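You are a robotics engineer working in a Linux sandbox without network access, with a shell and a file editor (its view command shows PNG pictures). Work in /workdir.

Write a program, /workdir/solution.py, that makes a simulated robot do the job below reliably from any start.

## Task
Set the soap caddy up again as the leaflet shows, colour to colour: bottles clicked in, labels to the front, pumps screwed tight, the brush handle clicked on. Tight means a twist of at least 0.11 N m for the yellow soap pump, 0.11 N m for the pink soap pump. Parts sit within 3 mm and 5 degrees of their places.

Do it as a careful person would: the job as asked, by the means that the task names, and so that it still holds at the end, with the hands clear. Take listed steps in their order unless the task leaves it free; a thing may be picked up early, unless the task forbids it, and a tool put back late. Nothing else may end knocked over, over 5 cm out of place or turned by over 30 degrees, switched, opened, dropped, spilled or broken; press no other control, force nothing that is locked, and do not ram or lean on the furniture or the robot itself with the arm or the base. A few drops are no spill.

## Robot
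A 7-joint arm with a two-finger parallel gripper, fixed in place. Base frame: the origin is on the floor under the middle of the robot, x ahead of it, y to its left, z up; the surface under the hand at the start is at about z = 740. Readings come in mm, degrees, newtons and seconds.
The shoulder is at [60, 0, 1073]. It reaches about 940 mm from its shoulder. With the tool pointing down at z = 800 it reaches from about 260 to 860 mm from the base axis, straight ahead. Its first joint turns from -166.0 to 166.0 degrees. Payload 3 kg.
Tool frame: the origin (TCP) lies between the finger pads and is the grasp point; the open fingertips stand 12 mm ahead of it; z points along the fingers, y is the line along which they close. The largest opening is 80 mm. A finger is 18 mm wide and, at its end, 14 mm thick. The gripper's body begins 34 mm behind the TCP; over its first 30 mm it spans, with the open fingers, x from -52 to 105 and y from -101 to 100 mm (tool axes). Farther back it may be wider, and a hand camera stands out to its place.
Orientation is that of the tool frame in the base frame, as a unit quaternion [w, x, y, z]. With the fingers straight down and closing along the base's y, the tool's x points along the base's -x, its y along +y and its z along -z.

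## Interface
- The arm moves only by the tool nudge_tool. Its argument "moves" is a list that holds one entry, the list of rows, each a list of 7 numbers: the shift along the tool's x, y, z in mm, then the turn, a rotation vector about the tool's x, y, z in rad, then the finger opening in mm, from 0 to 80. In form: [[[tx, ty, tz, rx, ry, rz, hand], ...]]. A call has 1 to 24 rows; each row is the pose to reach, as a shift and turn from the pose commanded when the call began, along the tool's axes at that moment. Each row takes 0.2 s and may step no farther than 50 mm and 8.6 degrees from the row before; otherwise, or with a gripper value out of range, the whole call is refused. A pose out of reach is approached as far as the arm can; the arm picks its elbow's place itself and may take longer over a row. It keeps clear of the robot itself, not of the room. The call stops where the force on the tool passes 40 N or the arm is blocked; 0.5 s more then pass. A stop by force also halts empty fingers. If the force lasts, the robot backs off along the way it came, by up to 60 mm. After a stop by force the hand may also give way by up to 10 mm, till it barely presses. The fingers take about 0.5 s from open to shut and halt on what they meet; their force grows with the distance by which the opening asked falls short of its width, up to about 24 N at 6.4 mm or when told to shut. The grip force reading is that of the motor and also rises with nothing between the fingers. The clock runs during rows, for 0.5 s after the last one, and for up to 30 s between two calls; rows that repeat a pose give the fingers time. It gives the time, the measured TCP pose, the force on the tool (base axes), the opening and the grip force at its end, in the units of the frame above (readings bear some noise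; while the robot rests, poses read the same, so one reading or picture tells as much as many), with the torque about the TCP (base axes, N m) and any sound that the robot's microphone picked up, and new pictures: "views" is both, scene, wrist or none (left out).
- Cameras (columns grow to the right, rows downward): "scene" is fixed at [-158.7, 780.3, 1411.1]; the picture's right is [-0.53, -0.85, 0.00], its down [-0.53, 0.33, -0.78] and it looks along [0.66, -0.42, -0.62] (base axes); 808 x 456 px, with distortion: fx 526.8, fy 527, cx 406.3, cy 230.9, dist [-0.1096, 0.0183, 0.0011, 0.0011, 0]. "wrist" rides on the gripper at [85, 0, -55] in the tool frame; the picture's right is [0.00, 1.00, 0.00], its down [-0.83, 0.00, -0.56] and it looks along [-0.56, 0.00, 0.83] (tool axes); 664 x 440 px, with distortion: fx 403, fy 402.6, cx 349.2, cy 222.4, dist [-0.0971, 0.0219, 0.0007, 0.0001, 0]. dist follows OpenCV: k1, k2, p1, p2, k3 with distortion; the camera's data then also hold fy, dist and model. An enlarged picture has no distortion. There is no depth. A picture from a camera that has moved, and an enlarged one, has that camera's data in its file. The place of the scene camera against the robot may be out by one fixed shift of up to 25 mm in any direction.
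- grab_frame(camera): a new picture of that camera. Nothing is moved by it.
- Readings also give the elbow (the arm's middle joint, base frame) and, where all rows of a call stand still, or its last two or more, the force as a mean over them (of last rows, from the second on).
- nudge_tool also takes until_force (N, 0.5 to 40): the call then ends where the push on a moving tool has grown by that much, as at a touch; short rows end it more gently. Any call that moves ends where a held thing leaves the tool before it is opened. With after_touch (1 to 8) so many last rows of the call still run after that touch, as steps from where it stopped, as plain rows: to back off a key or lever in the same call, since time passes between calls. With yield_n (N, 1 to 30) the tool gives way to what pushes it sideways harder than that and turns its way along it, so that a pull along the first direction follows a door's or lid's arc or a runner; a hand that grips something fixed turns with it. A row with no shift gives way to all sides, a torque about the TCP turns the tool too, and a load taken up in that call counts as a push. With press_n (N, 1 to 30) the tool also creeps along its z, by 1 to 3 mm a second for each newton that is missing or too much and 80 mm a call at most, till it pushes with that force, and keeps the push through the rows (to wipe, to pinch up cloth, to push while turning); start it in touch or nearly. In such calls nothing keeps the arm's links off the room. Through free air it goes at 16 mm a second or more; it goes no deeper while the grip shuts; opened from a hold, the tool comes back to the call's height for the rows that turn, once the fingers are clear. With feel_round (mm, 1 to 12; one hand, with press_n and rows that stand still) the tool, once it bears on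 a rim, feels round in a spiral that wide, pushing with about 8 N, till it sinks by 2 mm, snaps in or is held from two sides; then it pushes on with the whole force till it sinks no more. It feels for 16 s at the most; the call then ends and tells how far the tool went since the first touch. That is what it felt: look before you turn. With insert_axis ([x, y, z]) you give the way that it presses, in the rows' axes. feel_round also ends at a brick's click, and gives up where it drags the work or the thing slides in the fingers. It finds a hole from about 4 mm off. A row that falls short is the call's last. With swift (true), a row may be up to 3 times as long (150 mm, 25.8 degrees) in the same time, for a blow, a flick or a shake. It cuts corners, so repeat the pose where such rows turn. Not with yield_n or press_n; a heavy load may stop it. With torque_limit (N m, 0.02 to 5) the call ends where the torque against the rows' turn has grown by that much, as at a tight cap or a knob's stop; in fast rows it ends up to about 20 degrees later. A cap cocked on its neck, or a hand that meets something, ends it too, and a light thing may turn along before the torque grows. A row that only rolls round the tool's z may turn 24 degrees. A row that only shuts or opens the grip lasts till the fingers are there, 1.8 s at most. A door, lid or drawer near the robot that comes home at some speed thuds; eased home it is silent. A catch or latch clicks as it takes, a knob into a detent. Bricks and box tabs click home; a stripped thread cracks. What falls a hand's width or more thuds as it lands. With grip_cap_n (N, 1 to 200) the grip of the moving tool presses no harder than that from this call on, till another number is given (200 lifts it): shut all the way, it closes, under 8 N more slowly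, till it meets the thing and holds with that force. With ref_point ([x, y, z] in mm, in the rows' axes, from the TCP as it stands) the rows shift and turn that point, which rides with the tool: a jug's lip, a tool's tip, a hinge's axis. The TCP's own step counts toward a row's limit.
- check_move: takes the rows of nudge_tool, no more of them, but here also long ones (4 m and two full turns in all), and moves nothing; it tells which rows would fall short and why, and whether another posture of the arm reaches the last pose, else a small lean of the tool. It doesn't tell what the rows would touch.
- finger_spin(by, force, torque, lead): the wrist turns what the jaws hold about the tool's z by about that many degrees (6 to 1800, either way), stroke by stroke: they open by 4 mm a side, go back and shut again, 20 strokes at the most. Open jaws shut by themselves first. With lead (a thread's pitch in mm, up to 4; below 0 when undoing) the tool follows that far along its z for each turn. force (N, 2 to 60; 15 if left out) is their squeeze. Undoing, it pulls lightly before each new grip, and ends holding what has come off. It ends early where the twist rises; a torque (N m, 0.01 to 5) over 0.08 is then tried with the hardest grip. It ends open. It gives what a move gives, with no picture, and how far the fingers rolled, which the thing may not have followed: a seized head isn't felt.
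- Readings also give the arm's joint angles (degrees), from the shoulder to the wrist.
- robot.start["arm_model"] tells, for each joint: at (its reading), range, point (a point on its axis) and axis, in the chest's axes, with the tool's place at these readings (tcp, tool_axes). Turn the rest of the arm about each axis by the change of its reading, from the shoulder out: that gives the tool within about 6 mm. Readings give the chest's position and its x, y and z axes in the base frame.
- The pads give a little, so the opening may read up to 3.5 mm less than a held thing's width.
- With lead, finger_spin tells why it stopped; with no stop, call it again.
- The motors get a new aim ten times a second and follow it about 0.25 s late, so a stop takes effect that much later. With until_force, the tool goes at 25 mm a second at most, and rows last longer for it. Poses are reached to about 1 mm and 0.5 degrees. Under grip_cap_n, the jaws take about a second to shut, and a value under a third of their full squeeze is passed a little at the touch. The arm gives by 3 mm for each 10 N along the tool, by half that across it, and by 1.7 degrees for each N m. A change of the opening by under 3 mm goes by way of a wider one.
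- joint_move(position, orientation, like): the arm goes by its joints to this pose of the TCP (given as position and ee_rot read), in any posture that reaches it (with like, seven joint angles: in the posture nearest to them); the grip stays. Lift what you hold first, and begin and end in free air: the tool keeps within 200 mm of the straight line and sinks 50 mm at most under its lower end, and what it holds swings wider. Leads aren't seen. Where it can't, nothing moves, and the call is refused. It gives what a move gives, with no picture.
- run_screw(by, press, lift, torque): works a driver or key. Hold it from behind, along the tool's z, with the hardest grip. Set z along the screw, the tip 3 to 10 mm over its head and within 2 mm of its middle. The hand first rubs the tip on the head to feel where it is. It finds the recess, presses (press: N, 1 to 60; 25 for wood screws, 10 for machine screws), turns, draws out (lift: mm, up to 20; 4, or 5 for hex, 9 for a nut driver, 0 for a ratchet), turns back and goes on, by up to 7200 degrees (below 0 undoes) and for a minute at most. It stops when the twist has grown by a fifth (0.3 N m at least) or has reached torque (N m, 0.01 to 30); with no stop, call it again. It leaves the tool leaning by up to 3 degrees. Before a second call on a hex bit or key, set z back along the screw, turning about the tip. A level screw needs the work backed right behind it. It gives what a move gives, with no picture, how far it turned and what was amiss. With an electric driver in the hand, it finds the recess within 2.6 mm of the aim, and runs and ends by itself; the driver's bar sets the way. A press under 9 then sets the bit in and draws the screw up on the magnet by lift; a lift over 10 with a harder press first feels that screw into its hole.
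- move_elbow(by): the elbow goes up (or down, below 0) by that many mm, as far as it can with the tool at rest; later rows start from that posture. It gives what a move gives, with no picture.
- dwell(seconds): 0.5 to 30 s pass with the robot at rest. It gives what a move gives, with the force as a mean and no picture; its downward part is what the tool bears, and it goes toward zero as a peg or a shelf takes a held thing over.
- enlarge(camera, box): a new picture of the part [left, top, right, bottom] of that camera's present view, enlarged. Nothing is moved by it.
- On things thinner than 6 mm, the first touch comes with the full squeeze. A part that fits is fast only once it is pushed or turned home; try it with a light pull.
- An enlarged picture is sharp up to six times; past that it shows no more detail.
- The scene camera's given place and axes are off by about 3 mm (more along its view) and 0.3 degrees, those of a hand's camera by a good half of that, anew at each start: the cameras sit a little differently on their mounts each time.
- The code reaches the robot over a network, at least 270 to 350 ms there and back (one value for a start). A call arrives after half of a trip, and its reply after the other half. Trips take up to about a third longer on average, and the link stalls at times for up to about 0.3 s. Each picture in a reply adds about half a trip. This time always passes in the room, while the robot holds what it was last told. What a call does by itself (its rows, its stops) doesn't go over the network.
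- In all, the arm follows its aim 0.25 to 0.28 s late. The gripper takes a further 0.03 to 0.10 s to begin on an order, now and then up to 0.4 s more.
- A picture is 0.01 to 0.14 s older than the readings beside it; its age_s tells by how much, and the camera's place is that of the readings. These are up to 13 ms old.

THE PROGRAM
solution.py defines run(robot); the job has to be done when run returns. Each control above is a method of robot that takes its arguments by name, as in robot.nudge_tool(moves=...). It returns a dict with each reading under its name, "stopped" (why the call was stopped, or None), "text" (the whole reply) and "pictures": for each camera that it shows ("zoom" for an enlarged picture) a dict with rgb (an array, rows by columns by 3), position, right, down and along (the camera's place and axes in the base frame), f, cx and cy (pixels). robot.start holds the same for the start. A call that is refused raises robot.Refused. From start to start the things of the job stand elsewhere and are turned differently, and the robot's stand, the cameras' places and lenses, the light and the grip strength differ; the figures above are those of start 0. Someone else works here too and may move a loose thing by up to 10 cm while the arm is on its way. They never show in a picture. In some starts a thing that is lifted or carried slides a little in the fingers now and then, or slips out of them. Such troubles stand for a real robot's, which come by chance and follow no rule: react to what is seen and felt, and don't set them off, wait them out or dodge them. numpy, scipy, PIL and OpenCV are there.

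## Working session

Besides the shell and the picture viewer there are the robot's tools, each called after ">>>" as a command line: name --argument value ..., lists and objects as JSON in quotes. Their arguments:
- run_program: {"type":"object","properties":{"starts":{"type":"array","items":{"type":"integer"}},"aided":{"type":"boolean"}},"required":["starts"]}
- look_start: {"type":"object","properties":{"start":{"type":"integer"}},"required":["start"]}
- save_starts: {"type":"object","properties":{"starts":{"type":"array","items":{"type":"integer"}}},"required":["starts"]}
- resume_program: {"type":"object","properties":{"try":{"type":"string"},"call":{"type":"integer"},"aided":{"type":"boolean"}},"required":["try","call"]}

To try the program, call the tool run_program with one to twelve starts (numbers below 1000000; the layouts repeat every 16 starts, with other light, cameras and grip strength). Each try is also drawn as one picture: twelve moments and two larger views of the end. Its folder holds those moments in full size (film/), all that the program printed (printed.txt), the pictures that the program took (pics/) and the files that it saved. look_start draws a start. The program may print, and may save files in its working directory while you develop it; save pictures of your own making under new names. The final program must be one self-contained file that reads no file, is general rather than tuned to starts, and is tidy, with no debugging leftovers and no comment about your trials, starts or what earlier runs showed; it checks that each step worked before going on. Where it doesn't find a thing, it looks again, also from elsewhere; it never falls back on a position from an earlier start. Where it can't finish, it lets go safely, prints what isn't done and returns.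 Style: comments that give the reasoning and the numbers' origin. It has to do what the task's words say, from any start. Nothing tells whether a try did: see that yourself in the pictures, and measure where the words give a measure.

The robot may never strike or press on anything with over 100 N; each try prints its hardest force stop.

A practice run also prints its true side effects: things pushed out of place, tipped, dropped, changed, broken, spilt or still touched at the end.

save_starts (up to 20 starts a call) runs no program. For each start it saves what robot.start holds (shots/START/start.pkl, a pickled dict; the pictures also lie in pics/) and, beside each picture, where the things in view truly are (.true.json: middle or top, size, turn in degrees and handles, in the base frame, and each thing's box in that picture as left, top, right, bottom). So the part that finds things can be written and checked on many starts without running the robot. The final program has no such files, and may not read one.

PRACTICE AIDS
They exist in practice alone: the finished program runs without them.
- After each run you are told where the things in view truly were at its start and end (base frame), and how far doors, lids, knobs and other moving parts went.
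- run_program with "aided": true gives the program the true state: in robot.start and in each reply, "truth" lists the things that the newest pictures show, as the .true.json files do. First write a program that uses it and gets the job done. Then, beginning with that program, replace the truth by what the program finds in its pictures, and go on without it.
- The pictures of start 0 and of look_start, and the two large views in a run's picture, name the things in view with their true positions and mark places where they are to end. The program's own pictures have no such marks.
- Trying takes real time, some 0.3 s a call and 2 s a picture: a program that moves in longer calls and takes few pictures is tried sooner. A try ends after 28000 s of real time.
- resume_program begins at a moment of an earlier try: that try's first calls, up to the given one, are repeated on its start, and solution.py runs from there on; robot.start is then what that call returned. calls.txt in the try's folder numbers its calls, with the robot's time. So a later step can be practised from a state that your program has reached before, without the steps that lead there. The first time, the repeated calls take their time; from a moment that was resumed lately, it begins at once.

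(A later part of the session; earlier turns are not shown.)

```bash
cd /workdir/dev; cat e_thing.py f_plan.py
```

```text
# ---------------------------------------------------------------------------
# What is known of each thing, and the ways to hold it
# ---------------------------------------------------------------------------

# pose: the tool in the thing's frame; width: what the fingers should find; cost: 0 for the best way
Grasp = collections.namedtuple('Grasp', 'pose width cost')
ROUND = range(0, 360, 15)
LEANS = (0, 10, -10, 20, -20, 32, -32, 45, -45, 58, -58)


def turns(count):
    return np.array([turn(Z, k * 360 / count) for k in range(count)])


def grasps(point, width, yaws, cost=0.0, leans=LEANS, backs=(0, 6)):
    """The hand leans only about the line along which it closes, so that the pads lie flat. It may stay a
    few mm back, to keep the fingertips off what lies below."""
    return [Grasp(shift(*point) @ turn(Z, yaw) @ turn(Y, lean) @ DOWN @ shift(z=-back), width,
                  cost + abs(lean) / 15 + (back / 4 if min(backs) == 0 else 0))
            for yaw in yaws for lean in leans for back in backs]


class Thing:
    """colour is the one to search for; lookalikes are the turns that leave the outline much the same;
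    same are those that change nothing; height is the level at which the origin stands at the start."""

    def __init__(self, name, pieces, colour, holds=(), lookalikes=1, same=1, height=TABLE, spacing=3.0, printed=False):
        self.name, self.shape, self.colour, self.printed = name, Shape(pieces, spacing), colour, printed
        self.marks, self.holds, self.height = Marks(self.shape), holds, height
        self.lookalikes, self.same = turns(lookalikes), turns(same)
        self.lever = 0.7 * self.shape.radius
        self.pose = None                       # None while it isn't known
        self.likely = []                       # poses to try first when looking for it
        self.views = []                        # those taken since it last moved
        self.way_known = False                 # whether its lookalikes are told apart
        self.fast = False                      # clicked in, or screwed tight

    @property
    def middle(self):
        return apply(self.pose, self.shape.middle)

    @property
    def upright(self):
        return angle(self.pose[:3, 2], Z) < 8

    def off(self, goal):
        """How far it is from a pose: its middle in mm, and in degrees."""
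        turned = angle(self.pose[:3, 2], goal[:3, 2]) if len(self.same) > 4 else \
            min(gap(self.pose @ S, goal)[1] for S in self.same)
        return np.linalg.norm(self.middle - apply(goal, self.shape.middle)), turned

    def forget(self):
        if self.pose is not None:
            self.likely = [self.pose] + self.likely[:2]
        self.pose, self.views, self.way_known, self.fast = None, [], False, False


class Things:
    def __init__(self):
        across, along = (0, 180), (90, 270)
        self.leaflet = Thing('leaflet', leaflet_pieces(), GREY, spacing=8, printed=True)
        self.caddy = Thing('caddy', caddy_pieces(), GREY, lookalikes=2)
        self.stand = Thing('drying stand', stand_pieces(), WOOD, same=2)
        # The rack is held across its two top bars, or at need by the legs of one hoop.
        self.rack = Thing('rack', rack_pieces(), GREY, same=2, spacing=2, holds=(
            grasps((0, 0, 41), 44, across) + grasps((-14, 0, 41), 44, across, 1) + grasps((14, 0, 41), 44, across, 1)
            + grasps((0, -17, 26), 64, along, 5) + grasps((0, 17, 26), 64, along, 5)))
        # Fingertips 43 mm over the sponge's foot stay above the rack's bars.
        self.sponge = Thing('sponge', sponge_pieces(), PURPLE, lookalikes=2, holds=(
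            grasps((0, 0, 55), 27, across, backs=(0, 2)) + grasps((0, 0, 44), 27, across, 2)
            + grasps((0, 0, 42), 74, along, 3) + grasps((-22, 0, 44), 27, across, 4)
            + grasps((22, 0, 44), 27, across, 4)))
        # The cup's rim comes 20 mm up the brush head, and the pads take the wood above it.
        self.head = Thing('brush head', head_pieces(), WOOD, same=24, holds=(
            grasps((0, 0, 33), 42, ROUND, backs=(0, 3)) + grasps((0, 0, 25), 42, ROUND, 2)))
        self.handle = Thing('brush handle', handle_pieces(), WOOD, same=24, height=TABLE + 8, holds=(
            grasps((0, 0, 97), 25, ROUND, backs=(0,)) + grasps((0, 0, 85), 25, ROUND, 2, backs=(0, 6))))
        self.bottles, self.pumps = {}, {}
        for colour, word in ((YELLOW, 'yellow'), (PINK, 'pink')):
            self.bottles[colour] = Thing(word + ' bottle', bottle_pieces(colour), colour, lookalikes=4, holds=(
                grasps((0, 0, 83), 54, across + along) + grasps((0, 0, 72), 54, across + along, 1, backs=(0, 8, 14))))
            # At 17 mm up the collar the pump's head stays 3 mm clear of the hand's body.
            self.pumps[colour] = Thing(word + ' pump', pump_pieces(colour), colour, lookalikes=36, spacing=2,
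                                       height=TABLE + SHELF, holds=(
                grasps((0, 0, 17), 34, ROUND, backs=(0,)) + grasps((0, 0, 11), 34, ROUND, 1, backs=(0, 5))))
        # Large and plainly coloured things come first: what they account for can't mislead the later ones.
        self.all = [self.leaflet, self.caddy, *self.bottles.values(), self.sponge, self.stand, *self.pumps.values(),
                    self.handle, self.head, self.rack]

    def others(self, *but):
        return [thing for thing in self.all if thing.pose is not None and thing not in but]


# ---------------------------------------------------------------------------
# Planning: ways to hold and to go that are in reach and keep clear
# ---------------------------------------------------------------------------

FAR = 25.0                                     # clearances are told up to this
ABOVE_ALL = TABLE + 190                        # the tallest thing, a loose pump on its bottle, ends 168 mm up
CAMERA_ELEVATION = 55.8                        # of the hand's camera while the tool points down
HAND_CAMERA = shift(85, 0, -55) @ turn(Y, CAMERA_ELEVATION - 90) @ turn(Z, 90)

Plan = collections.namedtuple('Plan', 'grasp goal cost')


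def spread(width):
    """The opening with which to come and go: 6 mm to spare on each side."""
    return min(OPEN, width + 12.0)


def lowest(solid, pose):
    return (solid.corners @ pose[2, :3]).min() + pose[2, 3]


def raised(pose, by):
    return shift(z=by) @ pose


def eye_pose(target, azimuth, elevation, distance):
    """The tool's pose from which its camera looks at a point."""
    pose = tool_pose((0, 0, 0), azimuth, (0, np.radians(elevation - CAMERA_ELEVATION)))
    camera = pose @ HAND_CAMERA
    return shift(*(target - distance * camera[:3, 2] - camera[:3, 3])) @ pose


def way_out(thing, grasp):
    """How far the open hand goes back along its fingers till they are clear of the thing."""
    points = apply(inverse(grasp.pose), thing.shape.cloud)
    return max(30.0, 12 + 10 - points[np.abs(points[:, 0]) < 20, 2].min())


class Room:
    """The obstacles: the table, some things, and the scene camera, which stands near the arm."""

    def __init__(self, things, kinematics, camera):
        self.kinematics, self.camera = kinematics, camera
        self.clouds = [(thing.middle, thing.shape.radius, apply(thing.pose, thing.shape.cloud).astype(np.float32))
                       for thing in things]
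        self.high = np.vstack([camera] + [cloud[cloud[:, 2] > TABLE + 60][::6] for _, _, cloud in self.clouds])

    def clearance(self, solid, poses):
        """The least distance of a solid from the obstacles over some poses."""
        least, low, high = FAR, solid.corners.min(0), solid.corners.max(0)
        for pose in poses:
            least = min(least, lowest(solid, pose) - TABLE)
            back, centre = inverse(pose).astype(np.float32), apply(pose, solid.middle)
            for middle, radius, cloud in self.clouds:
                if least > 0 and np.linalg.norm(middle - centre) < radius + solid.radius + least:
                    points = cloud @ back[:3, :3].T + back[:3, 3]
                    points = points[((points > low - least) & (points < high + least)).all(1)]
                    least = min(least, solid.distance(points).min(initial=FAR))
            if least <= 0:
                break
        return least

    def arm_clear(self, postures):
        for q in postures:
            for a, b, radius in self.kinematics.links(q):
                along = ((self.high - a) @ (b - a) / ((b - a) @ (b - a))).clip(0, 1)
                distance = np.linalg.norm(self.high - a - along[:, None] * (b - a), axis=1) - radius
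                if distance.min() < 10 or distance[0] < 70 or min(a[2], b[2]) < TABLE + radius + 10:
                    return False
        return True

    def headroom(self, thing, pose, margin=9.0):
        """How far above a pose the thing is clear of all that stands round it."""
        for by in np.arange(160.0, 0, -4):
            if self.clearance(thing.shape, [raised(pose, by)]) < margin:
                return by + 4
        return 12.0

    def visit(self, tool, grasp, back, least):
        """The cost of the hand's coming to a pose and leaving it, with and without the thing."""
        open_hand, out = hand(spread(grasp.width)), tool @ shift(z=-back)
        clear = self.clearance(open_hand, [tool, tool @ shift(z=-back / 2), out, raised(out, 25), raised(out, 60)])
        if clear >= least:
            clear = min(clear, self.clearance(hand(grasp.width), [raised(tool, by) for by in (15, 40, 75)]))
        return np.inf if clear < least else 4 * max(0, 1 - clear / 12) ** 2

    def reach(self, tools, rise=110):
        """The cost of each pose to the arm, which also has to be able to rise from it."""
        tools = np.asarray(tools)
        q, spare = self.kinematics.solve(tools)
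        spare = np.minimum(spare, self.kinematics.solve(shift(z=rise) @ tools, q, rounds=12)[1])
        lean = np.degrees(np.arccos(-tools[:, 2, 2].clip(-1, 1)))
        return np.where((spare > 5) & (lean < 66), np.maximum(0, 20 - spare) / 6 + (lean / 45) ** 2, np.inf), q

    def plans(self, thing, goals=None, holds=None):
        """Ways to take a thing and, if goals are given, to set it down at one of them; the best first."""
        holds = [g for g in holds or thing.holds if (thing.pose @ g.pose)[2, 2] < -0.4]
        if not holds:
            return
        reach, postures = self.reach([thing.pose @ g.pose for g in holds])
        # Costs are only worked out for what is first in the queue, and put it back by as much.
        queue = [(g.cost + r, k, None, False) for k, (g, r) in enumerate(zip(holds, reach)) if r < np.inf]
        heapq.heapify(queue)
        count, visits = itertools.count(), {}
        while queue:
            cost, k, place, checked = heapq.heappop(queue)
            grasp = holds[k]
            if checked:
                yield Plan(grasp, place and goals[place[1]], cost)
            elif place is None:
                own = thing.shape.cloud
                if hand(grasp.width + 4).distance(apply(inverse(grasp.pose), own)).min() < 1:
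                    continue
                cost += self.visit(thing.pose @ grasp.pose, grasp, way_out(thing, grasp), 2.0)
                if cost == np.inf or not self.arm_clear([postures[k]]):
                    continue
                if goals is None:
                    heapq.heappush(queue, (cost, k, (), True))
                    continue
                for j, (r, q) in enumerate(zip(*self.reach(np.asarray(goals) @ grasp.pose))):
                    if r < np.inf:
                        rolled = abs(q[6] - postures[k][6]) / 400
                        heapq.heappush(queue, (cost + r + rolled, k, (next(count), j, q), False))
            else:
                tool = goals[place[1]] @ grasp.pose
                key = (*tool[:3].round(1).ravel(), grasp.width)
                if key not in visits:
                    visits[key] = self.visit(tool, grasp, way_out(thing, grasp), 0.5) \
                        if self.arm_clear([place[2]]) else np.inf
                if visits[key] < np.inf:
                    heapq.heappush(queue, (cost + visits[key], k, place, True))

    def routes(self, start, q, goal, solids, floor):
        """Ways up, across and down, each leg as (pose, whole turns added); the lowest and shortest first.
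        solids ride with the tool, and cross with their lowest points above the floor."""
        level = max(pose[2, 3] + max(0, *(floor - lowest(solid, pose @ at) for solid, at in solids))
                    for pose in (start, goal))
        inward = unit((self.kinematics.shoulder - (start + goal)[:3, 3] / 2) * [1, 1, 0])
        way = np.sign(wrap(yaw_and_tilt(goal)[0] - yaw_and_tilt(start)[0])) or 1
        for rise, aside, rounds in itertools.product((0, 25, 50, 85, 130, 200), (0, 90, -90), (0, -way)):
            up, over = (raised(pose, level + rise - pose[2, 3]) for pose in (start, goal))
            legs = [(up, 0), (over, rounds), (goal, 0)]
            if aside:                          # all the turning is done at a place nearer in or farther out
                via = (up + over)[:3, 3] / 2 + aside * inward
                legs[1:2] = [(shift(*(via - up[:3, 3])) @ up, 0), (shift(*(via - over[:3, 3])) @ over, rounds), (over, 0)]
            paths = [sampled(a, b, rounds=n) for a, (b, n) in zip([start] + [pose for pose, _ in legs], legs)]
            crossing = sum(paths[1:-1], [])
            if all(self.clearance(solid, [pose @ at for pose in crossing]) >= 10 for solid, at in solids) \
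                    and all(self.clearance(solid, [pose @ at for pose in paths[-1]]) >= 1 for solid, at in solids):
                postures = self.kinematics.follow(q, sum(paths, []))
                if postures is not None and self.arm_clear(postures[::2]):
                    yield legs, sum(paths, [])
```

```bash
cd /workdir/dev; cat g_job.py
```

```text
# ---------------------------------------------------------------------------
# Looking, and keeping track of where everything is
# ---------------------------------------------------------------------------

def leeway(mm, degrees, freedom):
    return np.repeat([mm, np.radians(degrees)], 3) * freedom


class Watcher:
    """Moves the hand through free air, takes pictures and keeps the things' poses up to date."""

    def __init__(self, robot):
        self.robot, self.arm, self.things = robot, Arm(robot), Things()
        self.kinematics = self.arm.kinematics
        self.cameras = {'wrist': Camera(2, 0.2), 'scene': Camera(20, 0.3)}
        self.held = self.in_hand = self.table = None
        self.first_view = self.view(robot.start['pictures']['scene'], 'scene')

    def room(self, *but):
        return Room(self.things.others(self.held, *but), self.kinematics, self.first_view.given[:3, 3])

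    def view(self, picture, camera):
        opening = float(round(self.arm.width))
        if camera == 'wrist':                  # the pads' ridges stand 2 mm proud
            parts = [(fingers(max(0.0, opening - 3)), self.arm.pose), (fingers(opening), self.arm.pose)]
        else:
            parts = [(hand(opening), self.arm.pose), (self.kinematics.body(self.arm.joints), np.eye(4))]
        return View(picture, self.cameras[camera], parts)

    def look(self, camera='wrist'):
        """A picture of its own, since one that comes with a move may be from before the arm stood still."""
        reply = self.robot.grab_frame(camera=camera)
        self.arm.listen(reply)
        if self.held:
            self.held.pose = self.arm.pose @ self.in_hand
        return self.view(reply['pictures'][camera], camera)

    def travel(self, goal, floor=ABOVE_ALL):
        """Goes to a pose by a clear way. The empty hand crosses above everything, since things may have been
        moved; a held thing is carried no higher than it has to be."""
        arm = self.arm
        solids = [(hand(float(round(arm.width))), np.eye(4))]
        if self.held:
            solids, floor = solids + [(self.held.shape, self.in_hand)], TABLE + 15
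        for legs, path in itertools.islice(self.room().routes(arm.pose, arm.joints, goal, solids, floor), 6):
            if arm.can_follow(path):
                for pose, rounds in legs:
                    if rounds or max(gap(arm.pose, pose)) > 1.5:
                        arm.reach(pose, rounds=rounds, step=30 if self.held else 45)
                return
        if self.held:
            raise Trouble('there is no clear way for the ' + self.held.name)
        self.repose(goal)

    def repose(self, goal):
        """By the joints, high enough for the 50 mm that such a move may sink, where no straight way leads."""
        arm = self.arm
        over = raised(goal, max(0, 1130 - goal[2, 3]))
        (q,), (spare,) = self.kinematics.solve([over])
        arm.move(raised(arm.pose, max(0, 1130 - arm.pose[2, 3])))
        if spare < 0 or arm.pose[2, 3] < 1080:
            raise Trouble('the pose is out of reach')
        arm.by_joints(over, q)
        if self.room().clearance(hand(OPEN), sampled(over, goal)) < 1:
            raise Trouble('the way down is not clear')
        arm.reach(goal)

    def survey(self, again=False):
        """Pictures from 540 mm of all of the table that is in reach; other ones the second time."""
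        top = self.table or TableTop([self.first_view])
        offsets = top.points[top.inside > 0] - self.kinematics.shoulder
        offsets = offsets[np.hypot(*offsets.T[:2]) < 800]
        centre = heading(offsets.mean(0))
        # A picture reaches some 35 degrees round to each side.
        span = np.clip(np.percentile(wrap(heading(offsets.T) - centre), [3, 97]) + [18, -18], [-45, 20], [-20, 45])
        views = []
        for k, azimuth in enumerate(centre + np.linspace(*span, 5)):
            radius, elevation = ((560, 76), (780, 64))[(k + again) % 2]
            target = self.kinematics.shoulder * [1, 1, 0] + apply(turn(Z, azimuth), [radius, 0, TABLE])
            self.travel(eye_pose(target, azimuth, elevation, 540), floor=1060)
            views.append(self.look())
        return views

    def refine(self, thing, views, freedom=None, mm=6.0):
        """Fits a thing by its edges. One that stands on the table or in the caddy is level; one that hangs in
        the stand or on another part may lean a little."""
        if freedom is None:
            level = min(abs(thing.pose[2, 3] - TABLE - z) for z in (0, FLOOR, FLOOR + RACK_PLATE)) < 1e-3
            freedom = TUMBLED if not thing.upright else STANDING if level else np.array([1, 1, 0.2, 0.1, 0.1, 1])
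        fit({thing: leeway(mm, 2 * mm, freedom)}, views, self.things.others(thing),
            reaches=(4, 2.5, 1.5, 1, 0.6, 0.4)[0 if mm > 3 else 2:])

    def borne_out(self, thing, views):
        """A figure from 0 to 1; a true pose gets over 0.75, a false one seldom over 0.55."""
        colour, edge, shown = support(thing, views, self.things.others(thing))
        return colour * edge * min(1.0, shown / 0.5)

    def search(self, thing, views):
        """Tries the likely poses, then upright ones anywhere, then any at all. Tells whether it was found."""
        evidence = Evidence(thing, views, self.things.others(thing), None if thing.printed else self.table)
        size = max(10.0, thing.shape.radius / 5)

        def rounds():
            yield thing.likely + self.places_in_stand(thing), None
            for height, freedom in ((thing.height, STANDING), (None, TUMBLED), (None, TUMBLED)):
                poses = evidence.guesses(2500 if height else 9000, height)
                if len(poses) and (height or thing.holds):
                    yield [evidence.climb(poses, freedom, size, 40 if height else 120)[0]], freedom

        best, best_pose = 0.55, None
        for poses, freedom in rounds():
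            for thing.pose in poses:
                for _ in range(2):
                    thing.pose = evidence.which_way(thing.pose)[0]
                    self.refine(thing, views, freedom)
                quality = self.borne_out(thing, views)
                if quality > best:
                    best, best_pose = quality, thing.pose
            if best > 0.72:
                break
        thing.pose, thing.views = best_pose, [view for view in views if view.camera is self.cameras['wrist']]
        if best_pose is not None:
            self.set_level(thing)
        return best_pose is not None

    def places_in_stand(self, thing):
        stand = self.things.stand
        places = STAND_PLACES[2:] if thing is self.things.handle else \
            STAND_PLACES[:2] if thing in self.things.pumps.values() else []
        return [] if stand.pose is None else [stand.pose @ S @ place for S in stand.same for place in places]

    def set_level(self, thing):
        """A thing found within the fit's error of standing on the table does stand there. The sponge is the
        same upside down."""
        if thing is self.things.sponge and thing.pose[2, 2] < -0.5:
            thing.pose = thing.pose @ about(thing.shape.middle * Z, turn(Y, 180))
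        if thing.height == TABLE and angle(thing.pose[:3, 2], Z) < 5 and abs(thing.pose[2, 3] - TABLE) < 4:
            level = turn(Z, heading(thing.pose[:3, 0]))
            thing.pose = shift(*(thing.middle - apply(level, thing.shape.middle))[:2], TABLE) @ level

    def look_at(self, thing, earlier=(), distance=250):
        """A close picture from above everything: from a side that shows the thing well and is unlike
        those of the earlier views."""
        room, middle, options = self.room(), thing.middle, []
        others, points = self.things.others(thing), apply(thing.pose, thing.shape.skin[::20])
        sides = [unit(view.pose[:3, 3] - middle) for view in earlier]
        for azimuth, elevation in itertools.product(range(0, 360, 30), (56, 42, 72)):
            pose = eye_pose(middle, azimuth, elevation, distance)
            lacking = max(0, ABOVE_ALL - lowest(hand(OPEN), pose)) / np.sin(np.radians(elevation))
            pose = eye_pose(middle, azimuth, elevation, distance + lacking)
            eye = (pose @ HAND_CAMERA)[:3, 3]
            hidden = np.zeros(len(points), bool)
            for other in others:
                hidden |= other.shape.hides(*(apply(inverse(other.pose), p) for p in (points, eye)))
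            new = min([angle(eye - middle, side) for side in sides] + [60])
            mm, degrees = gap(self.arm.pose, pose)
            options.append((3 * hidden.mean() - new / 20 + abs(elevation - 54) / 40 + degrees / 400, pose))
        reach, postures = room.reach([pose for _, pose in options], rise=0)
        for k in np.argsort([cost for cost, _ in options] + reach)[:12]:
            pose = options[k][1]
            if reach[k] < np.inf and room.clearance(hand(OPEN), [pose]) > 15 and room.arm_clear([postures[k]]):
                self.travel(pose)
                return self.look()
        raise Trouble('there is no place from which to look at the ' + thing.name)

    def tell_way(self, thing):
        """Turns a thing's pose to where its label, spout or dark side is, if its views show that. Between
        lookalikes such a part makes a tenth or more of one view's score."""
        evidence = Evidence(thing, thing.views, self.things.others(thing), None)
        thing.pose, lead = evidence.which_way(thing.pose)
        close = any(np.linalg.norm(view.pose[:3, 3] - thing.middle) < 350 for view in thing.views)
        thing.way_known = lead > 0.18 and (close or len(thing.lookalikes) <= 4)
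        return thing.way_known

    def find(self, thing):
        """Looks for a thing from where the hand is, then over the whole table, then again from elsewhere.
        What seems to be it is looked at closely from two sides."""
        for attempt in range(3):
            views = [self.look('scene')] + (self.survey(again=attempt == 2) if attempt else [self.look()])
            if not self.search(thing, views) and not self.suspect(thing, views):
                continue
            close = [self.look_at(thing)]
            close.append(self.look_at(thing, close))
            thing.forget()
            if self.search(thing, close):
                return
        raise Trouble('the %s is not to be found' % thing.name)

    def suspect(self, thing, views):
        """Takes the best match by colour alone as a place worth a closer look."""
        evidence = Evidence(thing, views, self.things.others(thing), self.table)
        poses = evidence.guesses(6000)
        if len(poses):
            pose, score = evidence.climb(poses, TUMBLED)
            thing.pose = pose if score > 0.25 else None
        return thing.pose is not None

    def know(self, thing):
        """Makes sure of a thing's pose and of which way it faces."""
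        if thing.pose is None:
            self.find(thing)
        for _ in range(4):
            if thing.way_known or self.tell_way(thing):
                return
            view = self.look_at(thing, thing.views)
            self.confirm(thing, view)
        if not self.tell_way(thing):
            raise Trouble('it does not show which way the %s faces' % thing.name)

    def confirm(self, thing, view, mm=6.0):
        """Betters a thing's pose by a new close view; it is trouble if it isn't there any more."""
        before = thing.pose
        self.refine(thing, [view], mm=mm)
        if not thing.way_known:
            thing.pose = Evidence(thing, [view], self.things.others(thing), None).which_way(thing.pose)[0]
        if self.borne_out(thing, [view]) < 0.5:
            thing.pose = before
            thing.forget()
            raise Trouble('the %s is not where it was' % thing.name)
        moved = np.linalg.norm(thing.middle - apply(before, thing.shape.middle)) > 3
        thing.views = [view] if moved else thing.views + [view]
        self.refine(thing, thing.views[-3:], mm=2)

    def review(self, views):
        """Forgets whatever the views plainly show not to be in its place; that is trouble."""
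        gone = []
        for thing in self.things.others(self.held):
            for view in views:
                colour, edge, shown = support(thing, [view], self.things.others(thing))
                close = np.linalg.norm(view.pose[:3, 3] - thing.middle) < 450
                if shown > 0.5 and (colour < (0.35 if thing is self.things.rack else 0.55) or close and edge < 0.35):
                    gone.append(thing)
                    break
        for thing in gone:
            thing.forget()
        if gone:
            raise Trouble('moved: ' + ', '.join(thing.name for thing in gone))

    def look_round(self):
        """Finds everything, then corrects both cameras' places by the things' edges."""
        things = self.things
        views = self.survey()
        self.table = TableTop(views)
        for thing in things.all:
            self.search(thing, views)
        if things.leaflet.pose is None:
            self.search(things.leaflet, views + [self.look('scene')])
        if things.caddy.pose is None:
            views += self.survey(again=True)
            if not self.search(things.caddy, views):
                raise Trouble('the caddy is not to be found')
        # Seen from all sides, the caddy only stays in one place if the hand's camera is where it is taken to be.
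        close = []
        for _ in range(4):
            close.append(self.look_at(things.caddy, close, distance=330))
        standing = [thing for thing in things.others(things.leaflet) if thing.pose[2, 3] == TABLE]
        fit({thing: leeway(5, 5, STANDING) for thing in standing}, views + close, things.others(*standing),
            [self.cameras['wrist']], reaches=(3, 2, 1.5, 1, 0.6, 0.4))
        for thing in things.others():
            if self.borne_out(thing, close) > 0.6:
                thing.views += close
            if thing not in standing:
                self.refine(thing, thing.views)
        self.place_scene_camera(self.look('scene'))

    def place_scene_camera(self, view):
        """It may be out by 25 mm: first the shift that suits the colours best, then the edges."""
        known, camera = self.things.others(), view.camera
        shifts = twisted(np.c_[list(itertools.product(range(-28, 29, 4), repeat=3)), np.zeros((15 ** 3, 3))])
        shifts = shifts[np.linalg.norm(shifts[:, :3, 3], axis=1) < 31]
        colours = view.unexplained([], None)
        best = shifts[sum(thing.marks.score(shifts @ thing.pose, view, colours) for thing in known).argmax()]
        camera.correction = shift(*(-best[:3, 3] @ view.given[:3, :3]))
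        fit({thing: np.zeros(6) for thing in known if not thing.printed}, [view], [self.things.leaflet][:
            self.things.leaflet in known], [camera], reaches=(4, 3, 2, 1.5))
        if self.things.leaflet in known:
            self.refine(self.things.leaflet, self.things.leaflet.views + [view])
```

```bash
cd /workdir/dev; cat h_work.py
```

```text
# ---------------------------------------------------------------------------
# Handling
# ---------------------------------------------------------------------------

THREAD_TURN = 900.0                            # degrees from the thread's first catch to tight
THREAD_SINK = (COLLAR_LOOSE - COLLAR_TIGHT) / THREAD_TURN
TIGHT = 0.2                                    # N m: the 0.11 asked for, with room for the sensor's noise


class Handler(Watcher):
    """Takes things, carries them and sets them down."""

    def choose(self, thing, goals=None, holds=None, ignoring=()):
        return next(self.room(thing, *ignoring).plans(thing, goals, holds), None)

    def approach(self, thing, grasp):
        """Brings the open fingers round a thing. It may have been moved while the arm was on its way, so
        there is a look from above everything and another from just before it."""
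        arm, back = self.arm, shift(z=-way_out(thing, grasp))
        arm.asked = spread(grasp.width)
        before = thing.pose @ grasp.pose @ back
        self.travel(raised(before, max(0, ABOVE_ALL - lowest(hand(OPEN), before))))
        view = self.look()
        self.review([view, self.look('scene')])
        if support(thing, [view], self.things.others(thing))[2] > 0.6:
            self.confirm(thing, view)
        if gap(before, thing.pose @ grasp.pose @ back)[0] > 4:
            raise Trouble('the %s has shifted' % thing.name)
        arm.reach(thing.pose @ grasp.pose @ back, step=25)
        view = self.look()
        self.confirm(thing, view, mm=3)
        self.review([view])
        if gap(before, thing.pose @ grasp.pose @ back)[0] > 5:
            raise Trouble('the %s has shifted' % thing.name)
        arm.settle(thing.pose @ grasp.pose @ back)
        self.creep(thing.pose @ grasp.pose)

    def creep(self, pose):
        """A short move among things, which ends at any touch."""
        if self.arm.move(pose, step=5, eased=False, until_force=4):
            raise Trouble('the fingers touched something')
        self.arm.settle(pose)

    def close_on(self, thing, grasp):
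        """The pads give by up to 3.5 mm."""
        self.arm.grip(0.0)
        if not grasp.width - 5 < self.arm.width < grasp.width + 2.5:
            raise Trouble('the fingers closed to %.0f mm on the %s' % (self.arm.width, thing.name))

    def take(self, thing, grasp):
        arm = self.arm
        self.approach(thing, grasp)
        self.held, self.grasp, self.origin = thing, grasp, thing.pose
        self.in_hand = inverse(arm.pose) @ thing.pose
        self.close_on(thing, grasp)
        self.in_hand = inverse(arm.pose) @ thing.pose
        arm.reach(raised(arm.pose, self.room().headroom(thing, thing.pose)), step=10)
        self.look_in_hand()

    def look_in_hand(self):
        """Measures how the thing lies in the hand now. Between flat pads it can slide, and turn about the
        line along which they close, but hardly move otherwise."""
        thing, arm, view = self.held, self.arm, self.look()
        if arm.width < self.grasp.width - 8:
            raise Trouble('the %s is not in the fingers' % thing.name)
        others, expected = self.things.others(thing), thing.pose
        sliding, best = np.array([1, 0.2, 1, 0.2, 1, 0.1]), (0, thing.pose)
        for searched in (False, True):
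            if searched:
                evidence = Evidence(thing, [view], others, None)
                twists = evidence.random.normal(size=(1500, 6)) * leeway(8, 15, sliding ** 2)
                thing.pose = evidence.climb(arm.pose @ twisted(twists) @ self.in_hand, sliding ** 2, 4,
                                            axes=arm.pose[:3, :3])[0]
            fit({thing: leeway(3, 4, sliding)}, [view], others, frame=arm.pose, reaches=(3, 2, 1.2, 0.7, 0.4, 0.3))
            colour, edge, _ = support(thing, [view], others)
            best = max(best, (colour * edge, thing.pose), key=lambda pair: pair[0])
            if best[0] > 0.75:
                break
        thing.pose = best[1] if best[0] > 0.4 else expected
        self.in_hand = inverse(arm.pose) @ thing.pose
        note('in hand', thing.name, best[0], twist_of(inverse(arm.pose) @ thing.pose @ inverse(expected) @ arm.pose) * [1, 1, 1, 57, 57, 57])
        return view

    def put(self, goal, base=None, click=False):
        """Lowers the held thing into a pose, by feel for the last part. base is the loose part that receives
        it, which is measured once more from close by."""
        thing, arm = self.held, self.arm
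        hover = self.room().headroom(thing, goal)
        self.travel(raised(goal, hover) @ inverse(self.in_hand))
        for attempt in range(4):
            view = self.look_in_hand()
            self.review([view])
            if base and support(base, [view], self.things.others(base))[2] > 0.3:
                before = base.middle
                self.refine(base, base.views[-2:] + [view], mm=1.5)
                goal = shift(*((base.middle - before) * [1, 1, 0])) @ goal
            tool = goal @ inverse(self.in_hand)
            arm.reach(raised(tool, hover), step=10)
            arm.settle(raised(tool, hover))
            arm.heard = []
            touched = arm.move(raised(tool, min(hover, 14)), step=5, eased=False, until_force=4)
            if not touched:
                arm.settle(raised(tool, min(hover, 14)))
                touched = arm.move(raised(tool, -2), step=1.5, eased=False, until_force=3)
            high = arm.pose[2, 3] - tool[2, 3]
            note('put', thing.name, 'touched', bool(touched), 'high', high, arm.pose[:2, 3] - tool[:2, 3], arm.reading['force'], arm.heard)
            if click and high < 10:
                thing.fast = self.press()
                high = arm.pose[2, 3] - tool[2, 3]
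            if high > 2.5 and not thing.fast:      # it may have slid down in the fingers since the last look
                self.look_in_hand()
                high = thing.pose[2, 3] - goal[2, 3]
            if thing.fast or high <= 2.5 and not click:
                thing.pose = goal
                return self.let_go()
            arm.reach(raised(tool, hover), step=8)
        raise Trouble('the %s does not go into its place' % thing.name)

    def press(self):
        """Pushes down by half a millimetre at a time till a catch snaps, which takes 3 to 6 N."""
        arm, rest = self.arm, self.arm.feel()[2]
        for _ in range(30):
            if arm.heard[-1:] == ['snap']:
                return True
            arm.nudge([np.r_[-0.7 * arm.pose[2, :3], 0, 0, 0]] * 3)
            note('press', arm.pose[2, 3], arm.reading['mean force'], arm.heard)
            if arm.reading.get('mean force', arm.reading['force'])[2] - rest > 16:
                break
        return arm.heard[-1:] == ['snap']

    def let_go(self):
        """Opens, draws the fingers back off the thing, and looks where it has come to rest."""
        thing, arm = self.held, self.arm
        back = way_out(thing, Grasp(inverse(self.in_hand), self.grasp.width, 0))
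        arm.grip(spread(self.grasp.width))
        self.held, thing.views = None, []
        arm.reach(arm.pose @ shift(z=-back), step=10)
        self.confirm(thing, self.look(), mm=3)

    def resting_places(self, thing):
        """Where a thing may wait: a pump or the handle in the stand, anything else on a free part of the table."""
        room, stand = self.room(thing), self.things.stand
        if thing.height > TABLE:
            handle = self.things.handle
            large = [] if handle.pose is None else [p for p in self.places_in_stand(handle) if handle.off(p)[0] < 15]
            taken = [other.pose[:2, 3] for other in self.things.others(thing, stand)]
            places = [p for p in self.places_in_stand(thing)
                      if min(np.linalg.norm(p[:2, 3] - xy) for xy in taken) > 30]
            around = self.room(thing, stand)
            return [p @ S for p in places for S in turns(24) if around.clearance(thing.shape, [p @ S]) > 3]
        spots = self.table.points[::8, ::8][self.table.seen[::8, ::8]]
        spots = spots[self.table.holds(spots, 70) & (np.abs(np.hypot(*(spots - self.kinematics.shoulder).T[:2]) - 580) < 130)]
        standing = np.vstack([cloud[::10, :2] for _, _, cloud in room.clouds] + [thing.middle[None, :2]])
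        free = np.array([np.linalg.norm(standing - spot[:2], axis=1).min() for spot in spots])
        order = np.argsort(np.linalg.norm(spots - thing.middle, axis=1) / 8 - np.minimum(free, 140))
        return [shift(*spots[k]) @ S for k in order[:3] if free[k] > 65 for S in turns(12)]

    def set_aside(self, thing):
        """Stands a thing where it is easier to take. Tells whether there was a way to."""
        self.know(thing)
        places = self.resting_places(thing)
        plan = places and self.choose(thing, places)
        if plan:
            self.take(thing, plan.grasp)
            self.put(plan.goal)
        return bool(plan)

    def bring(self, thing, goals, base=None, click=False):
        """Takes a thing to one of the goal poses. If no one grasp serves at both ends, a loose part that is
        in the way is moved first, or the thing itself is set down and taken anew."""
        self.know(thing)
        plan = self.choose(thing, goals)
        if not plan:
            loose = [other for other in self.things.others(thing, base) if other.holds and not self.in_place(other)]
            in_way = (other for other in loose if self.choose(thing, goals, ignoring=[other]))
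            if not any(map(self.set_aside, in_way)) and not self.set_aside(thing):
                raise Trouble('there is no way to take the ' + thing.name)
            plan = self.choose(thing, goals)
            if not plan:
                raise Trouble('there is no way yet to take the %s to its place' % thing.name)
        note('plan', thing.name, plan.cost, 'tilt', np.degrees(yaw_and_tilt(plan.grasp.pose)[1]), plan.grasp.pose[:3, 3])
        self.take(thing, plan.grasp)
        self.put(plan.goal, base, click)

    def free_hand(self):
        """After trouble: sets down what is still held, and takes the hand up above everything."""
        arm, thing = self.arm, self.held
        if thing and arm.width > self.grasp.width - 8:
            for goal in [self.origin] + self.resting_places(thing)[::5]:
                try:
                    arm.move(raised(arm.pose, self.room().headroom(thing, arm.pose @ self.in_hand)), step=10)
                    self.put(goal)
                except Trouble as trouble:
                    print(trouble)
                if not self.held or arm.width < self.grasp.width - 8:
                    break
            else:
                arm.move(raised(arm.pose, TABLE - lowest(thing.shape, arm.pose @ self.in_hand)), step=4, until_force=3)
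        if self.held:
            thing.pose, self.held = arm.pose @ self.in_hand, None
            thing.forget()
        if arm.asked < arm.width - 2:
            arm.grip(spread(arm.width))
        if lowest(hand(OPEN), arm.pose) < ABOVE_ALL:
            arm.asked = max(arm.asked, arm.width)
            arm.move(arm.pose @ shift(z=-40), step=10)
            arm.move(raised(arm.pose, max(0, ABOVE_ALL - lowest(hand(OPEN), arm.pose))), step=25)
        arm.grip(OPEN)


# ---------------------------------------------------------------------------
# The job
# ---------------------------------------------------------------------------

Step = collections.namedtuple('Step', 'name done do needs')


class Job(Handler):
    def __init__(self, robot):
        super().__init__(robot)
        self.turned = {}                       # degrees, for each pump that sits on its bottle's thread

    def place_of(self, thing):
        """Where the leaflet shows a part."""
        things = self.things
        places = {things.rack: (TRAY, 0, 0), things.sponge: (TRAY, 0, RACK_PLATE), things.head: (CUP, 0, 0),
                  things.handle: (CUP, 0, STUD_SEAT)}
        for colour, x in SOCKET.items():
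            places[things.bottles[colour]], places[things.pumps[colour]] = (x, 0, 0), (x, 0, COLLAR_TIGHT)
        return things.caddy.pose @ shift(z=FLOOR) @ shift(*places[thing])

    def in_place(self, thing):
        """The task allows 3 mm and 5 degrees; a little is kept back for the error of measuring."""
        if thing.pose is None or self.things.caddy.pose is None:
            return False
        mm, degrees = thing.off(self.place_of(thing))
        return mm < 2.7 and degrees < 4.5

    def set_in(self, thing, base=None, click=False):
        """A part that goes on or into another loose part is centred on where that one really is."""
        goal = self.place_of(thing)
        if base:
            goal = shift(*((base.middle - apply(self.place_of(base), base.shape.middle)) * [1, 1, 0])) @ goal
        self.bring(thing, goal @ thing.same, base, click)

    def start_pump(self, pump, bottle):
        """The thread takes two and a half turns, so a spout that starts at the back ends at the front."""
        goal = shift(*bottle.pose[:3, 3]) @ shift(z=COLLAR_LOOSE) @ \
            turn(Z, heading(self.things.caddy.pose[:3, 0]) + THREAD_TURN)
        self.bring(pump, [goal], bottle)
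        self.turned[pump] = 0.0

    def plan_stroke(self, pump):
        """The grasp, clear of the spout and along the pump's axis, from which the wrist turns farthest."""
        room, options = self.room(pump), []
        upright = shift(*pump.pose[:3, 3]) @ turn(Z, heading(pump.pose[:3, 0]))
        for yaw in (90, 270, 65, 115, 245, 295):
            grasp = grasps((0, 0, 17.5), 34, [yaw], leans=[0], backs=[0])[0]
            tools = upright @ grasp.pose @ np.array([turn(Z, by) for by in range(0, 181, 15)])
            (q, *_), (spare, *_) = self.kinematics.solve(tools[:1])
            if spare > 5 and room.visit(tools[0], grasp, 55, 3) < np.inf:
                free = [q[6] + 15 * k < self.kinematics.limits[1, 6] - 12
                        and room.clearance(hand(spread(34)), [tool, raised(tool, 55)]) > 5 for k, tool in enumerate(tools)]
                options.append((15 * ((free + [False]).index(False) - 1), grasp))
        by, grasp = max(options, key=lambda option: option[0], default=(0, None))
        if by <= 0:
            raise Trouble('there is no room to turn the ' + pump.name)
        return upright, grasp, by

    def screw(self, pump, bottle):
        """Turns the pump down stroke by stroke, following its thread, till it is tight."""
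        arm, bottle.fast = self.arm, False     # handling the pump lets the bottle's catch go
        while self.turned[pump] < THREAD_TURN + 400:
            pump.pose, grasp, by = self.plan_stroke(pump)
            pump.pose[:2, 3] = bottle.pose[:2, 3]
            tool = pump.pose @ grasp.pose
            arm.asked = spread(grasp.width)
            self.travel(raised(tool, 55))
            arm.settle(raised(tool, 55))
            self.creep(tool)
            rest = arm.feel(2)[5]
            self.close_on(pump, grasp)
            held, start = inverse(arm.pose) @ pump.pose, arm.joints[6]
            # A stop comes a quarter of a second late, so the rows are short where the thread should end.
            fast = np.clip(THREAD_TURN - 30 - self.turned[pump], 0, by)
            stopped = self.roll(fast, 8) or self.roll(by - fast, 2)
            if stopped:
                torque = self.tighten(rest)
            self.turned[pump] += arm.joints[6] - start
            pump.pose, pump.views = arm.pose @ held, []
            note('stroke', by, self.turned[pump], stopped, arm.reading['force'], arm.reading['wrist_torque'], arm.heard)
            arm.grip(spread(grasp.width))
            arm.reach(raised(arm.pose, 55), step=12)
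            if stopped:
                self.confirm(pump, self.look(), mm=3)
                sunk = pump.pose[2, 3] - bottle.pose[2, 3] - COLLAR_TIGHT
                note('tight', torque, sunk, pump.off(self.place_of(pump)))
                pump.fast = torque >= TIGHT and sunk < 2
                if pump.fast:
                    return
        raise Trouble('the %s does not get tight' % pump.name)

    def roll(self, by, step):
        """Turns clockwise, seen from above, and sinks with the thread; tells whether the twist rose."""
        while by > 0.1:
            part = min(by, 24 * step)
            rows = int(np.ceil(part / step))
            twists = np.arange(1, rows + 1)[:, None] / rows * [0, 0, part * THREAD_SINK, 0, 0, np.radians(part)]
            if self.arm.nudge(twists, torque_limit=0.15):
                return True
            by -= part
        return False

    def tighten(self, rest):
        """Goes on in steps of 0.7 degrees till the twist, as a mean of four readings, is enough."""
        for _ in range(16):
            self.arm.nudge([[0, 0, 0, 0, 0, np.radians(0.7)]] * 2)
            torque = self.arm.feel(4)[5] - rest
            note('tighten', torque)
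            if torque >= TIGHT:
                break
        return torque

    def click_again(self, bottle):
        """Takes the bottle from the side, under its pump, and presses it home."""
        arm = self.arm
        holds = [g for z, cost in ((78, 0), (68, 0.5), (84, 1)) for g in grasps(
            (0, 0, z), 54, range(0, 360, 90), cost, leans=(38, -38, 46, -46, 54, -54, 62, -62), backs=(14, 20, 26))]
        plan = self.choose(bottle, holds=holds)
        if not plan:
            raise Trouble('there is no way to press the ' + bottle.name)
        note('side', plan.cost, np.degrees(yaw_and_tilt(plan.grasp.pose)[1]), plan.grasp.pose[:3, 3])
        self.approach(bottle, plan.grasp)
        arm.heard = []
        self.close_on(bottle, plan.grasp)
        bottle.fast = self.press()
        arm.grip(spread(plan.grasp.width))
        arm.reach(arm.pose @ shift(z=-way_out(bottle, plan.grasp)), step=10)
        if not bottle.fast or arm.heard[-1] != 'snap':
            bottle.fast = False
            raise Trouble('the %s did not click' % bottle.name)

    def steps(self):
        """In the leaflet's order."""
        things, at = self.things, self.in_place

        def placing(thing, base=None, click=False, done=at):
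            return Step('%s %s' % (thing.name, 'clicked in place' if click else 'in place'), lambda: done(thing),
                        lambda: self.set_in(thing, base, click), [base] if base else [])

        steps = [placing(things.rack), placing(things.sponge, things.rack), placing(things.head)]
        steps += [placing(bottle, click=True) for bottle in things.bottles.values()]
        for pump, bottle in zip(things.pumps.values(), things.bottles.values()):
            steps.append(Step(pump.name + ' on its bottle', lambda p=pump: p in self.turned,
                              functools.partial(self.start_pump, pump, bottle), [bottle]))
            steps.append(Step(pump.name + ' tight', lambda p=pump: p.fast, functools.partial(self.screw, pump, bottle),
                              [bottle]))
            steps.append(Step(bottle.name + ' still clicked in', lambda b=bottle: b.fast,
                              functools.partial(self.click_again, bottle), [bottle]))
        return steps + [placing(things.handle, things.head, True, lambda handle: at(handle) and handle.fast)]

    def work(self):
        steps, tries = self.steps(), collections.Counter()
        self.look_round()
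        while True:
            ready = [step for step in steps if not step.done() and tries[step.name] < 5
                     and all(map(self.in_place, step.needs))]
            if not ready:
                break
            tries[ready[0].name] += 1
            try:
                for thing in self.things.all:
                    if thing.pose is None:
                        self.find(thing)
                if not ready[0].done():
                    ready[0].do()
                note('done', ready[0].name, ready[0].done())
            except Trouble as trouble:
                print('%s: %s' % (ready[0].name, trouble))
                self.free_hand()
        self.free_hand()
        return [step.name for step in steps if not step.done()]


def run(robot):
    missing = Job(robot).work()
    print('Not done: ' + ', '.join(missing) if missing else 'The caddy is set up.')
```

```bash
cd /workdir/dev; cat dev.py ed.py note.py rec.py; cat ../tmp/t4.py ../tmp/t5.py; ls ../runs | tail -12; ls ../shots/0 ../shots/0/pics
```

```text
import glob,pickle,time,json,sys,os
def src(*names): return ''.join(open('/workdir/dev/%s.py'%n).read() for n in names)
def unpack(rep):
    rep=dict(rep)
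    if rep.get('pictures'): rep['pictures']={k:dict(p,rgb=cv2.imdecode(np.frombuffer(p['rgb'],np.uint8),1)) for k,p in rep['pictures'].items()}
    return rep
def load(pat): return [(n,k,unpack(r)) for n,k,r in pickle.load(open(sorted(glob.glob('/workdir/runs/%s/log.pkl'%pat))[-1],'rb'))]
PAL=[(170,170,170),(30,100,190),(140,210,220),(0,230,255),(180,105,255),(200,0,130),(60,0,50),(140,80,30),(0,0,0)]
def rgb(v): return (np.exp(v.light)-20).clip(0,255).astype('uint8')[...,::-1].copy()
def draw(v,things,scale=1,reach=0.8):
    im=cv2.resize(rgb(v),None,fx=scale,fy=scale)
    for t in things:
        e=Edges(t,v,[o for o in things if o is not t],reach)
        for (a,b),s,o,px in zip((v.project(e.points)+.5)*scale-.5,e.strength,e.off,e.pixel):
            cv2.circle(im,(int(round(a*8)),int(round(b*8))),6,(0,255,0) if s>0.1 and abs(o)<max(.8,px) else (0,0,255),-1,cv2.LINE_AA,3)
    return im
def tile(ims,cols,name,maxw=2000):
    h=max(i.shape[0] for i in ims); w=max(i.shape[1] for i in ims)
    ims=[np.pad(i,((0,h-i.shape[0]),(0,w-i.shape[1]),(0,0))) for i in ims]
    while len(ims)%cols: ims.append(np.zeros_like(ims[0]))
    m=np.vstack([np.hstack(ims[r:r+cols]) for r in range(0,len(ims),cols)])
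    if m.shape[1]>maxw: m=cv2.resize(m,None,fx=maxw/m.shape[1],fy=maxw/m.shape[1],interpolation=cv2.INTER_AREA)
    cv2.imwrite('/workdir/tmp/'+name,m)
NAMES={'soap caddy':'caddy','sponge rack':'rack','scouring sponge':'sponge','dish soap bottle':'yellow bottle','hand soap bottle':'pink bottle','yellow soap pump':'yellow pump','pink soap pump':'pink pump'}
def truths(log):
    out={}
    for n,k,r in log:
        for t in r.get('truth') or []: out[NAMES.get(t['name'],t['name'])]=t
    return out
def err(t,tr):
    if t.pose is None: return 'NONE'
    if t.name not in tr: return '(no truth) %s %.0f'%(t.middle.round(),heading(t.pose[:3,0]))
    q=tr[t.name]; m=t.middle
    if 'pump' in t.name: m=apply(t.pose,[0,-10,-11])
    dy=wrap((heading(t.pose[:3,0])-q['yaw'])*len(t.same))/len(t.same) if len(t.same)<9 else 0
    return 'd %s yaw %.1f tilt %.0f/%d'%((m-q['centre']).round(1),dy,angle(t.pose[:3,2],Z),q['tilt'])
ALL=('a_geom','b_things','c_arm','d_vision','e_thing','f_plan','g_job','h_work','note')
def boot(g):
    for n in ALL: exec(compile(src(n),'/workdir/dev/%s.py'%n,'exec'),g)
    g['_ECHO']=True; np.set_printoptions(precision=2, suppress=True, linewidth=170)
class Stub:
    class Refused(Exception): pass
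    def __init__(s,start): s.start=start
def ed(name,*pairs):
    p='/workdir/dev/%s.py'%name; s=open(p).read()
    for a,b in zip(pairs[::2],pairs[1::2]):
        assert s.count(a)==1,(s.count(a),a)
        s=s.replace(a,b)
    open(p,'w').write(s)
def swap(name,start,end,new):
    p='/workdir/dev/%s.py'%name; s=open(p).read(); assert s.count(start)==1,(s.count(start),start); a=s.index(start); b=s.index(end,a+1) if end else len(s)
    open(p,'w').write(s[:a]+new+s[b:])


def note(*a):
    _NOTES.append(' '.join(('%.2f' % x if isinstance(x, (float, np.floating)) else str(np.round(x, 2).tolist()) if isinstance(x, (np.ndarray, tuple)) else str(x)) for x in a))
    _NOTES[-1]='[%d] '%_NOTES_AT()+_NOTES[-1]
    if _ECHO: _print(_NOTES[-1])
_NOTES=[]; _ECHO=False; _NOTES_AT=lambda:0; _print=print
def print(*a,**k):
    if _ECHO: return _print(*a,**k)
    if 'file' not in k: note('PRINT',*a)
    if not _ECHO: _print(*a,**k)


# ---- dev only: record all calls and replies
import pickle as _pk, time as _tm, traceback as _tb, copy as _cp
class _Rec:
    def __init__(s, r): s._r=r; s.start=r.start; s.Refused=r.Refused; s.log=[('start',{},s._pack(r.start))]
    def _pack(s, rep):
        rep=dict(rep)
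        if rep.get('pictures'): rep['pictures']={k:dict(p,rgb=cv2.imencode('.png',p['rgb'])[1].tobytes()) for k,p in rep['pictures'].items()}
        return rep
    def __getattr__(s, n):
        f=getattr(s._r,n)
        def g(**kw):
            try: rep=f(**kw)
            except s.Refused as e:
                s.log.append((n,kw,{'refused':str(e)})); print('REFUSED',n,e); raise
            s.log.append((n,kw,s._pack(rep))); return rep
        return g
_run=run
def run(robot):
    global _NOTES_AT
    r=_Rec(robot); _NOTES_AT=lambda:len(r.log)-1; t=_tm.process_time()
    try: _run(r)
    except BaseException: _tb.print_exc(file=__import__('sys').stdout)
    finally:
        open('notes.txt','w').write('\n'.join(_NOTES)+'\n'); _pk.dump(r.log,open('log.pkl','wb')); print('calls',len(r.log)-1,'cpu %.0f'%(_tm.process_time()-t))
exec(open('/workdir/dev/dev.py').read()); boot(globals())
J=None
for st in sys.argv[1:]:
    log=load('024_start'+st); tr=truths(log); J=Job(Stub(log[0][2])); views=[]
    for n,k,r in log:
        if 'position' in r: J.arm.note(r)
        if n=='grab_frame':
            v=J.view(r['pictures'][k['camera']],k['camera'])
            if k['camera']=='wrist': views.append(v)
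            else: scene=v
    top=TableTop([J.first_view]); o=top.points[top.inside>0]-J.kinematics.shoulder; o=o[np.hypot(*o.T[:2])<800]; c=heading(o.mean(0)); print(st,'span',c+np.percentile(wrap(heading(o.T)-c),[3,97]))
    J.table=TableTop(views); t=time.time()
    for th in J.things.all: J.search(th,views)
    J.place_scene_camera(scene); print('  t %.1f'%(time.time()-t),'scene corr',J.cameras['scene'].correction[:3,3])
    for th in J.things.all:
        if th.pose is None: print('  NONE',th.name); continue
        q=J.borne_out(th,views); sc=support(th,[scene],J.things.others(th)); e=err(th,tr)
        bad=th.name in tr and (np.linalg.norm(np.array(e.split('[')[1].split(']')[0].split(),float))>4.5 or abs(float(e.split('yaw')[1].split()[0]))>4)
        if bad or q<0.8 or (sc[0]<0.75 and sc[2]>0.3): print('  %-14s q %.2f'%(th.name,q),e,'scene',np.round(sc,2),'way',J.tell_way(th))
    tile([draw(v,J.things.others()) for v in views+[scene]],3,'s%s.png'%st)
exec(open('/workdir/dev/dev.py').read()); boot(globals())
def prep(st):
    log=load('024_start'+st); tr=truths(log); J=Job(Stub(log[0][2])); views=[]
    for n,k,r in log:
        if 'position' in r: J.arm.note(r)
        if n=='grab_frame':
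            v=J.view(r['pictures'][k['camera']],k['camera'])
            if k['camera']=='wrist': views.append(v)
            else: scene=v
    J.table=TableTop(views); return J,views,scene,tr
def crop(v,t,J,mm=80,px=200):
    c=v.project(t.middle); h=mm*v.f/np.linalg.norm(v.pose[:3,3]-t.middle); M=np.array([[px/2/h,0,px/2-c[0]*px/2/h],[0,px/2/h,px/2-c[1]*px/2/h]])
    return np.vstack([cv2.warpAffine(rgb(v),M,(px,px)),cv2.warpAffine(np.array(PAL,np.uint8)[v.colours],M,(px,px),flags=cv2.INTER_NEAREST)])
if __name__=='__main__':
    J,views,scene,tr=prep('100')
    for th in J.things.all[:4]: J.search(th,views)
    b=J.things.bottles[PINK]; ims=[crop(v,b,J) for v in views[2:]]
    for v in views[2:]: print(Evidence(b,[v],J.things.others(b),None).score(b.pose@b.lookalikes))
    J,views,scene,tr=prep('101')
    for th in J.things.all: J.search(th,views)
    J.place_scene_camera(scene); ims+=[crop(scene,J.things.pumps[PINK],J,150)]
    J,views,scene,tr=prep('99')
    for th in J.things.all: J.search(th,views)
    J.place_scene_camera(scene); ims+=[crop(scene,J.things.sponge,J,80)]+[crop(v,J.things.pumps[PINK],J,50) for v in views[:2]]
    tile(ims,7,'t5.png')
    J,views,scene,tr=prep('102'); L=J.things.leaflet; J.search(L,views); [J.search(t,views) for t in J.things.all[1:5]]; J.place_scene_camera(scene); print(support(L,views,[]),support(L,[scene],[])); tile([draw(views[1],[L]),draw(views[3],[L]),draw(scene,[L])],3,'t6.png')
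020_start12
021_start12
022_start12
023_start12
024_start100
024_start101
024_start102
024_start103
024_start96
024_start97
024_start98
024_start99
../shots/0:
pics
start.pkl

../shots/0/pics:
000_scene.json
000_scene.png
000_scene.true.json
000_wrist.json
000_wrist.png
000_wrist.true.json
```

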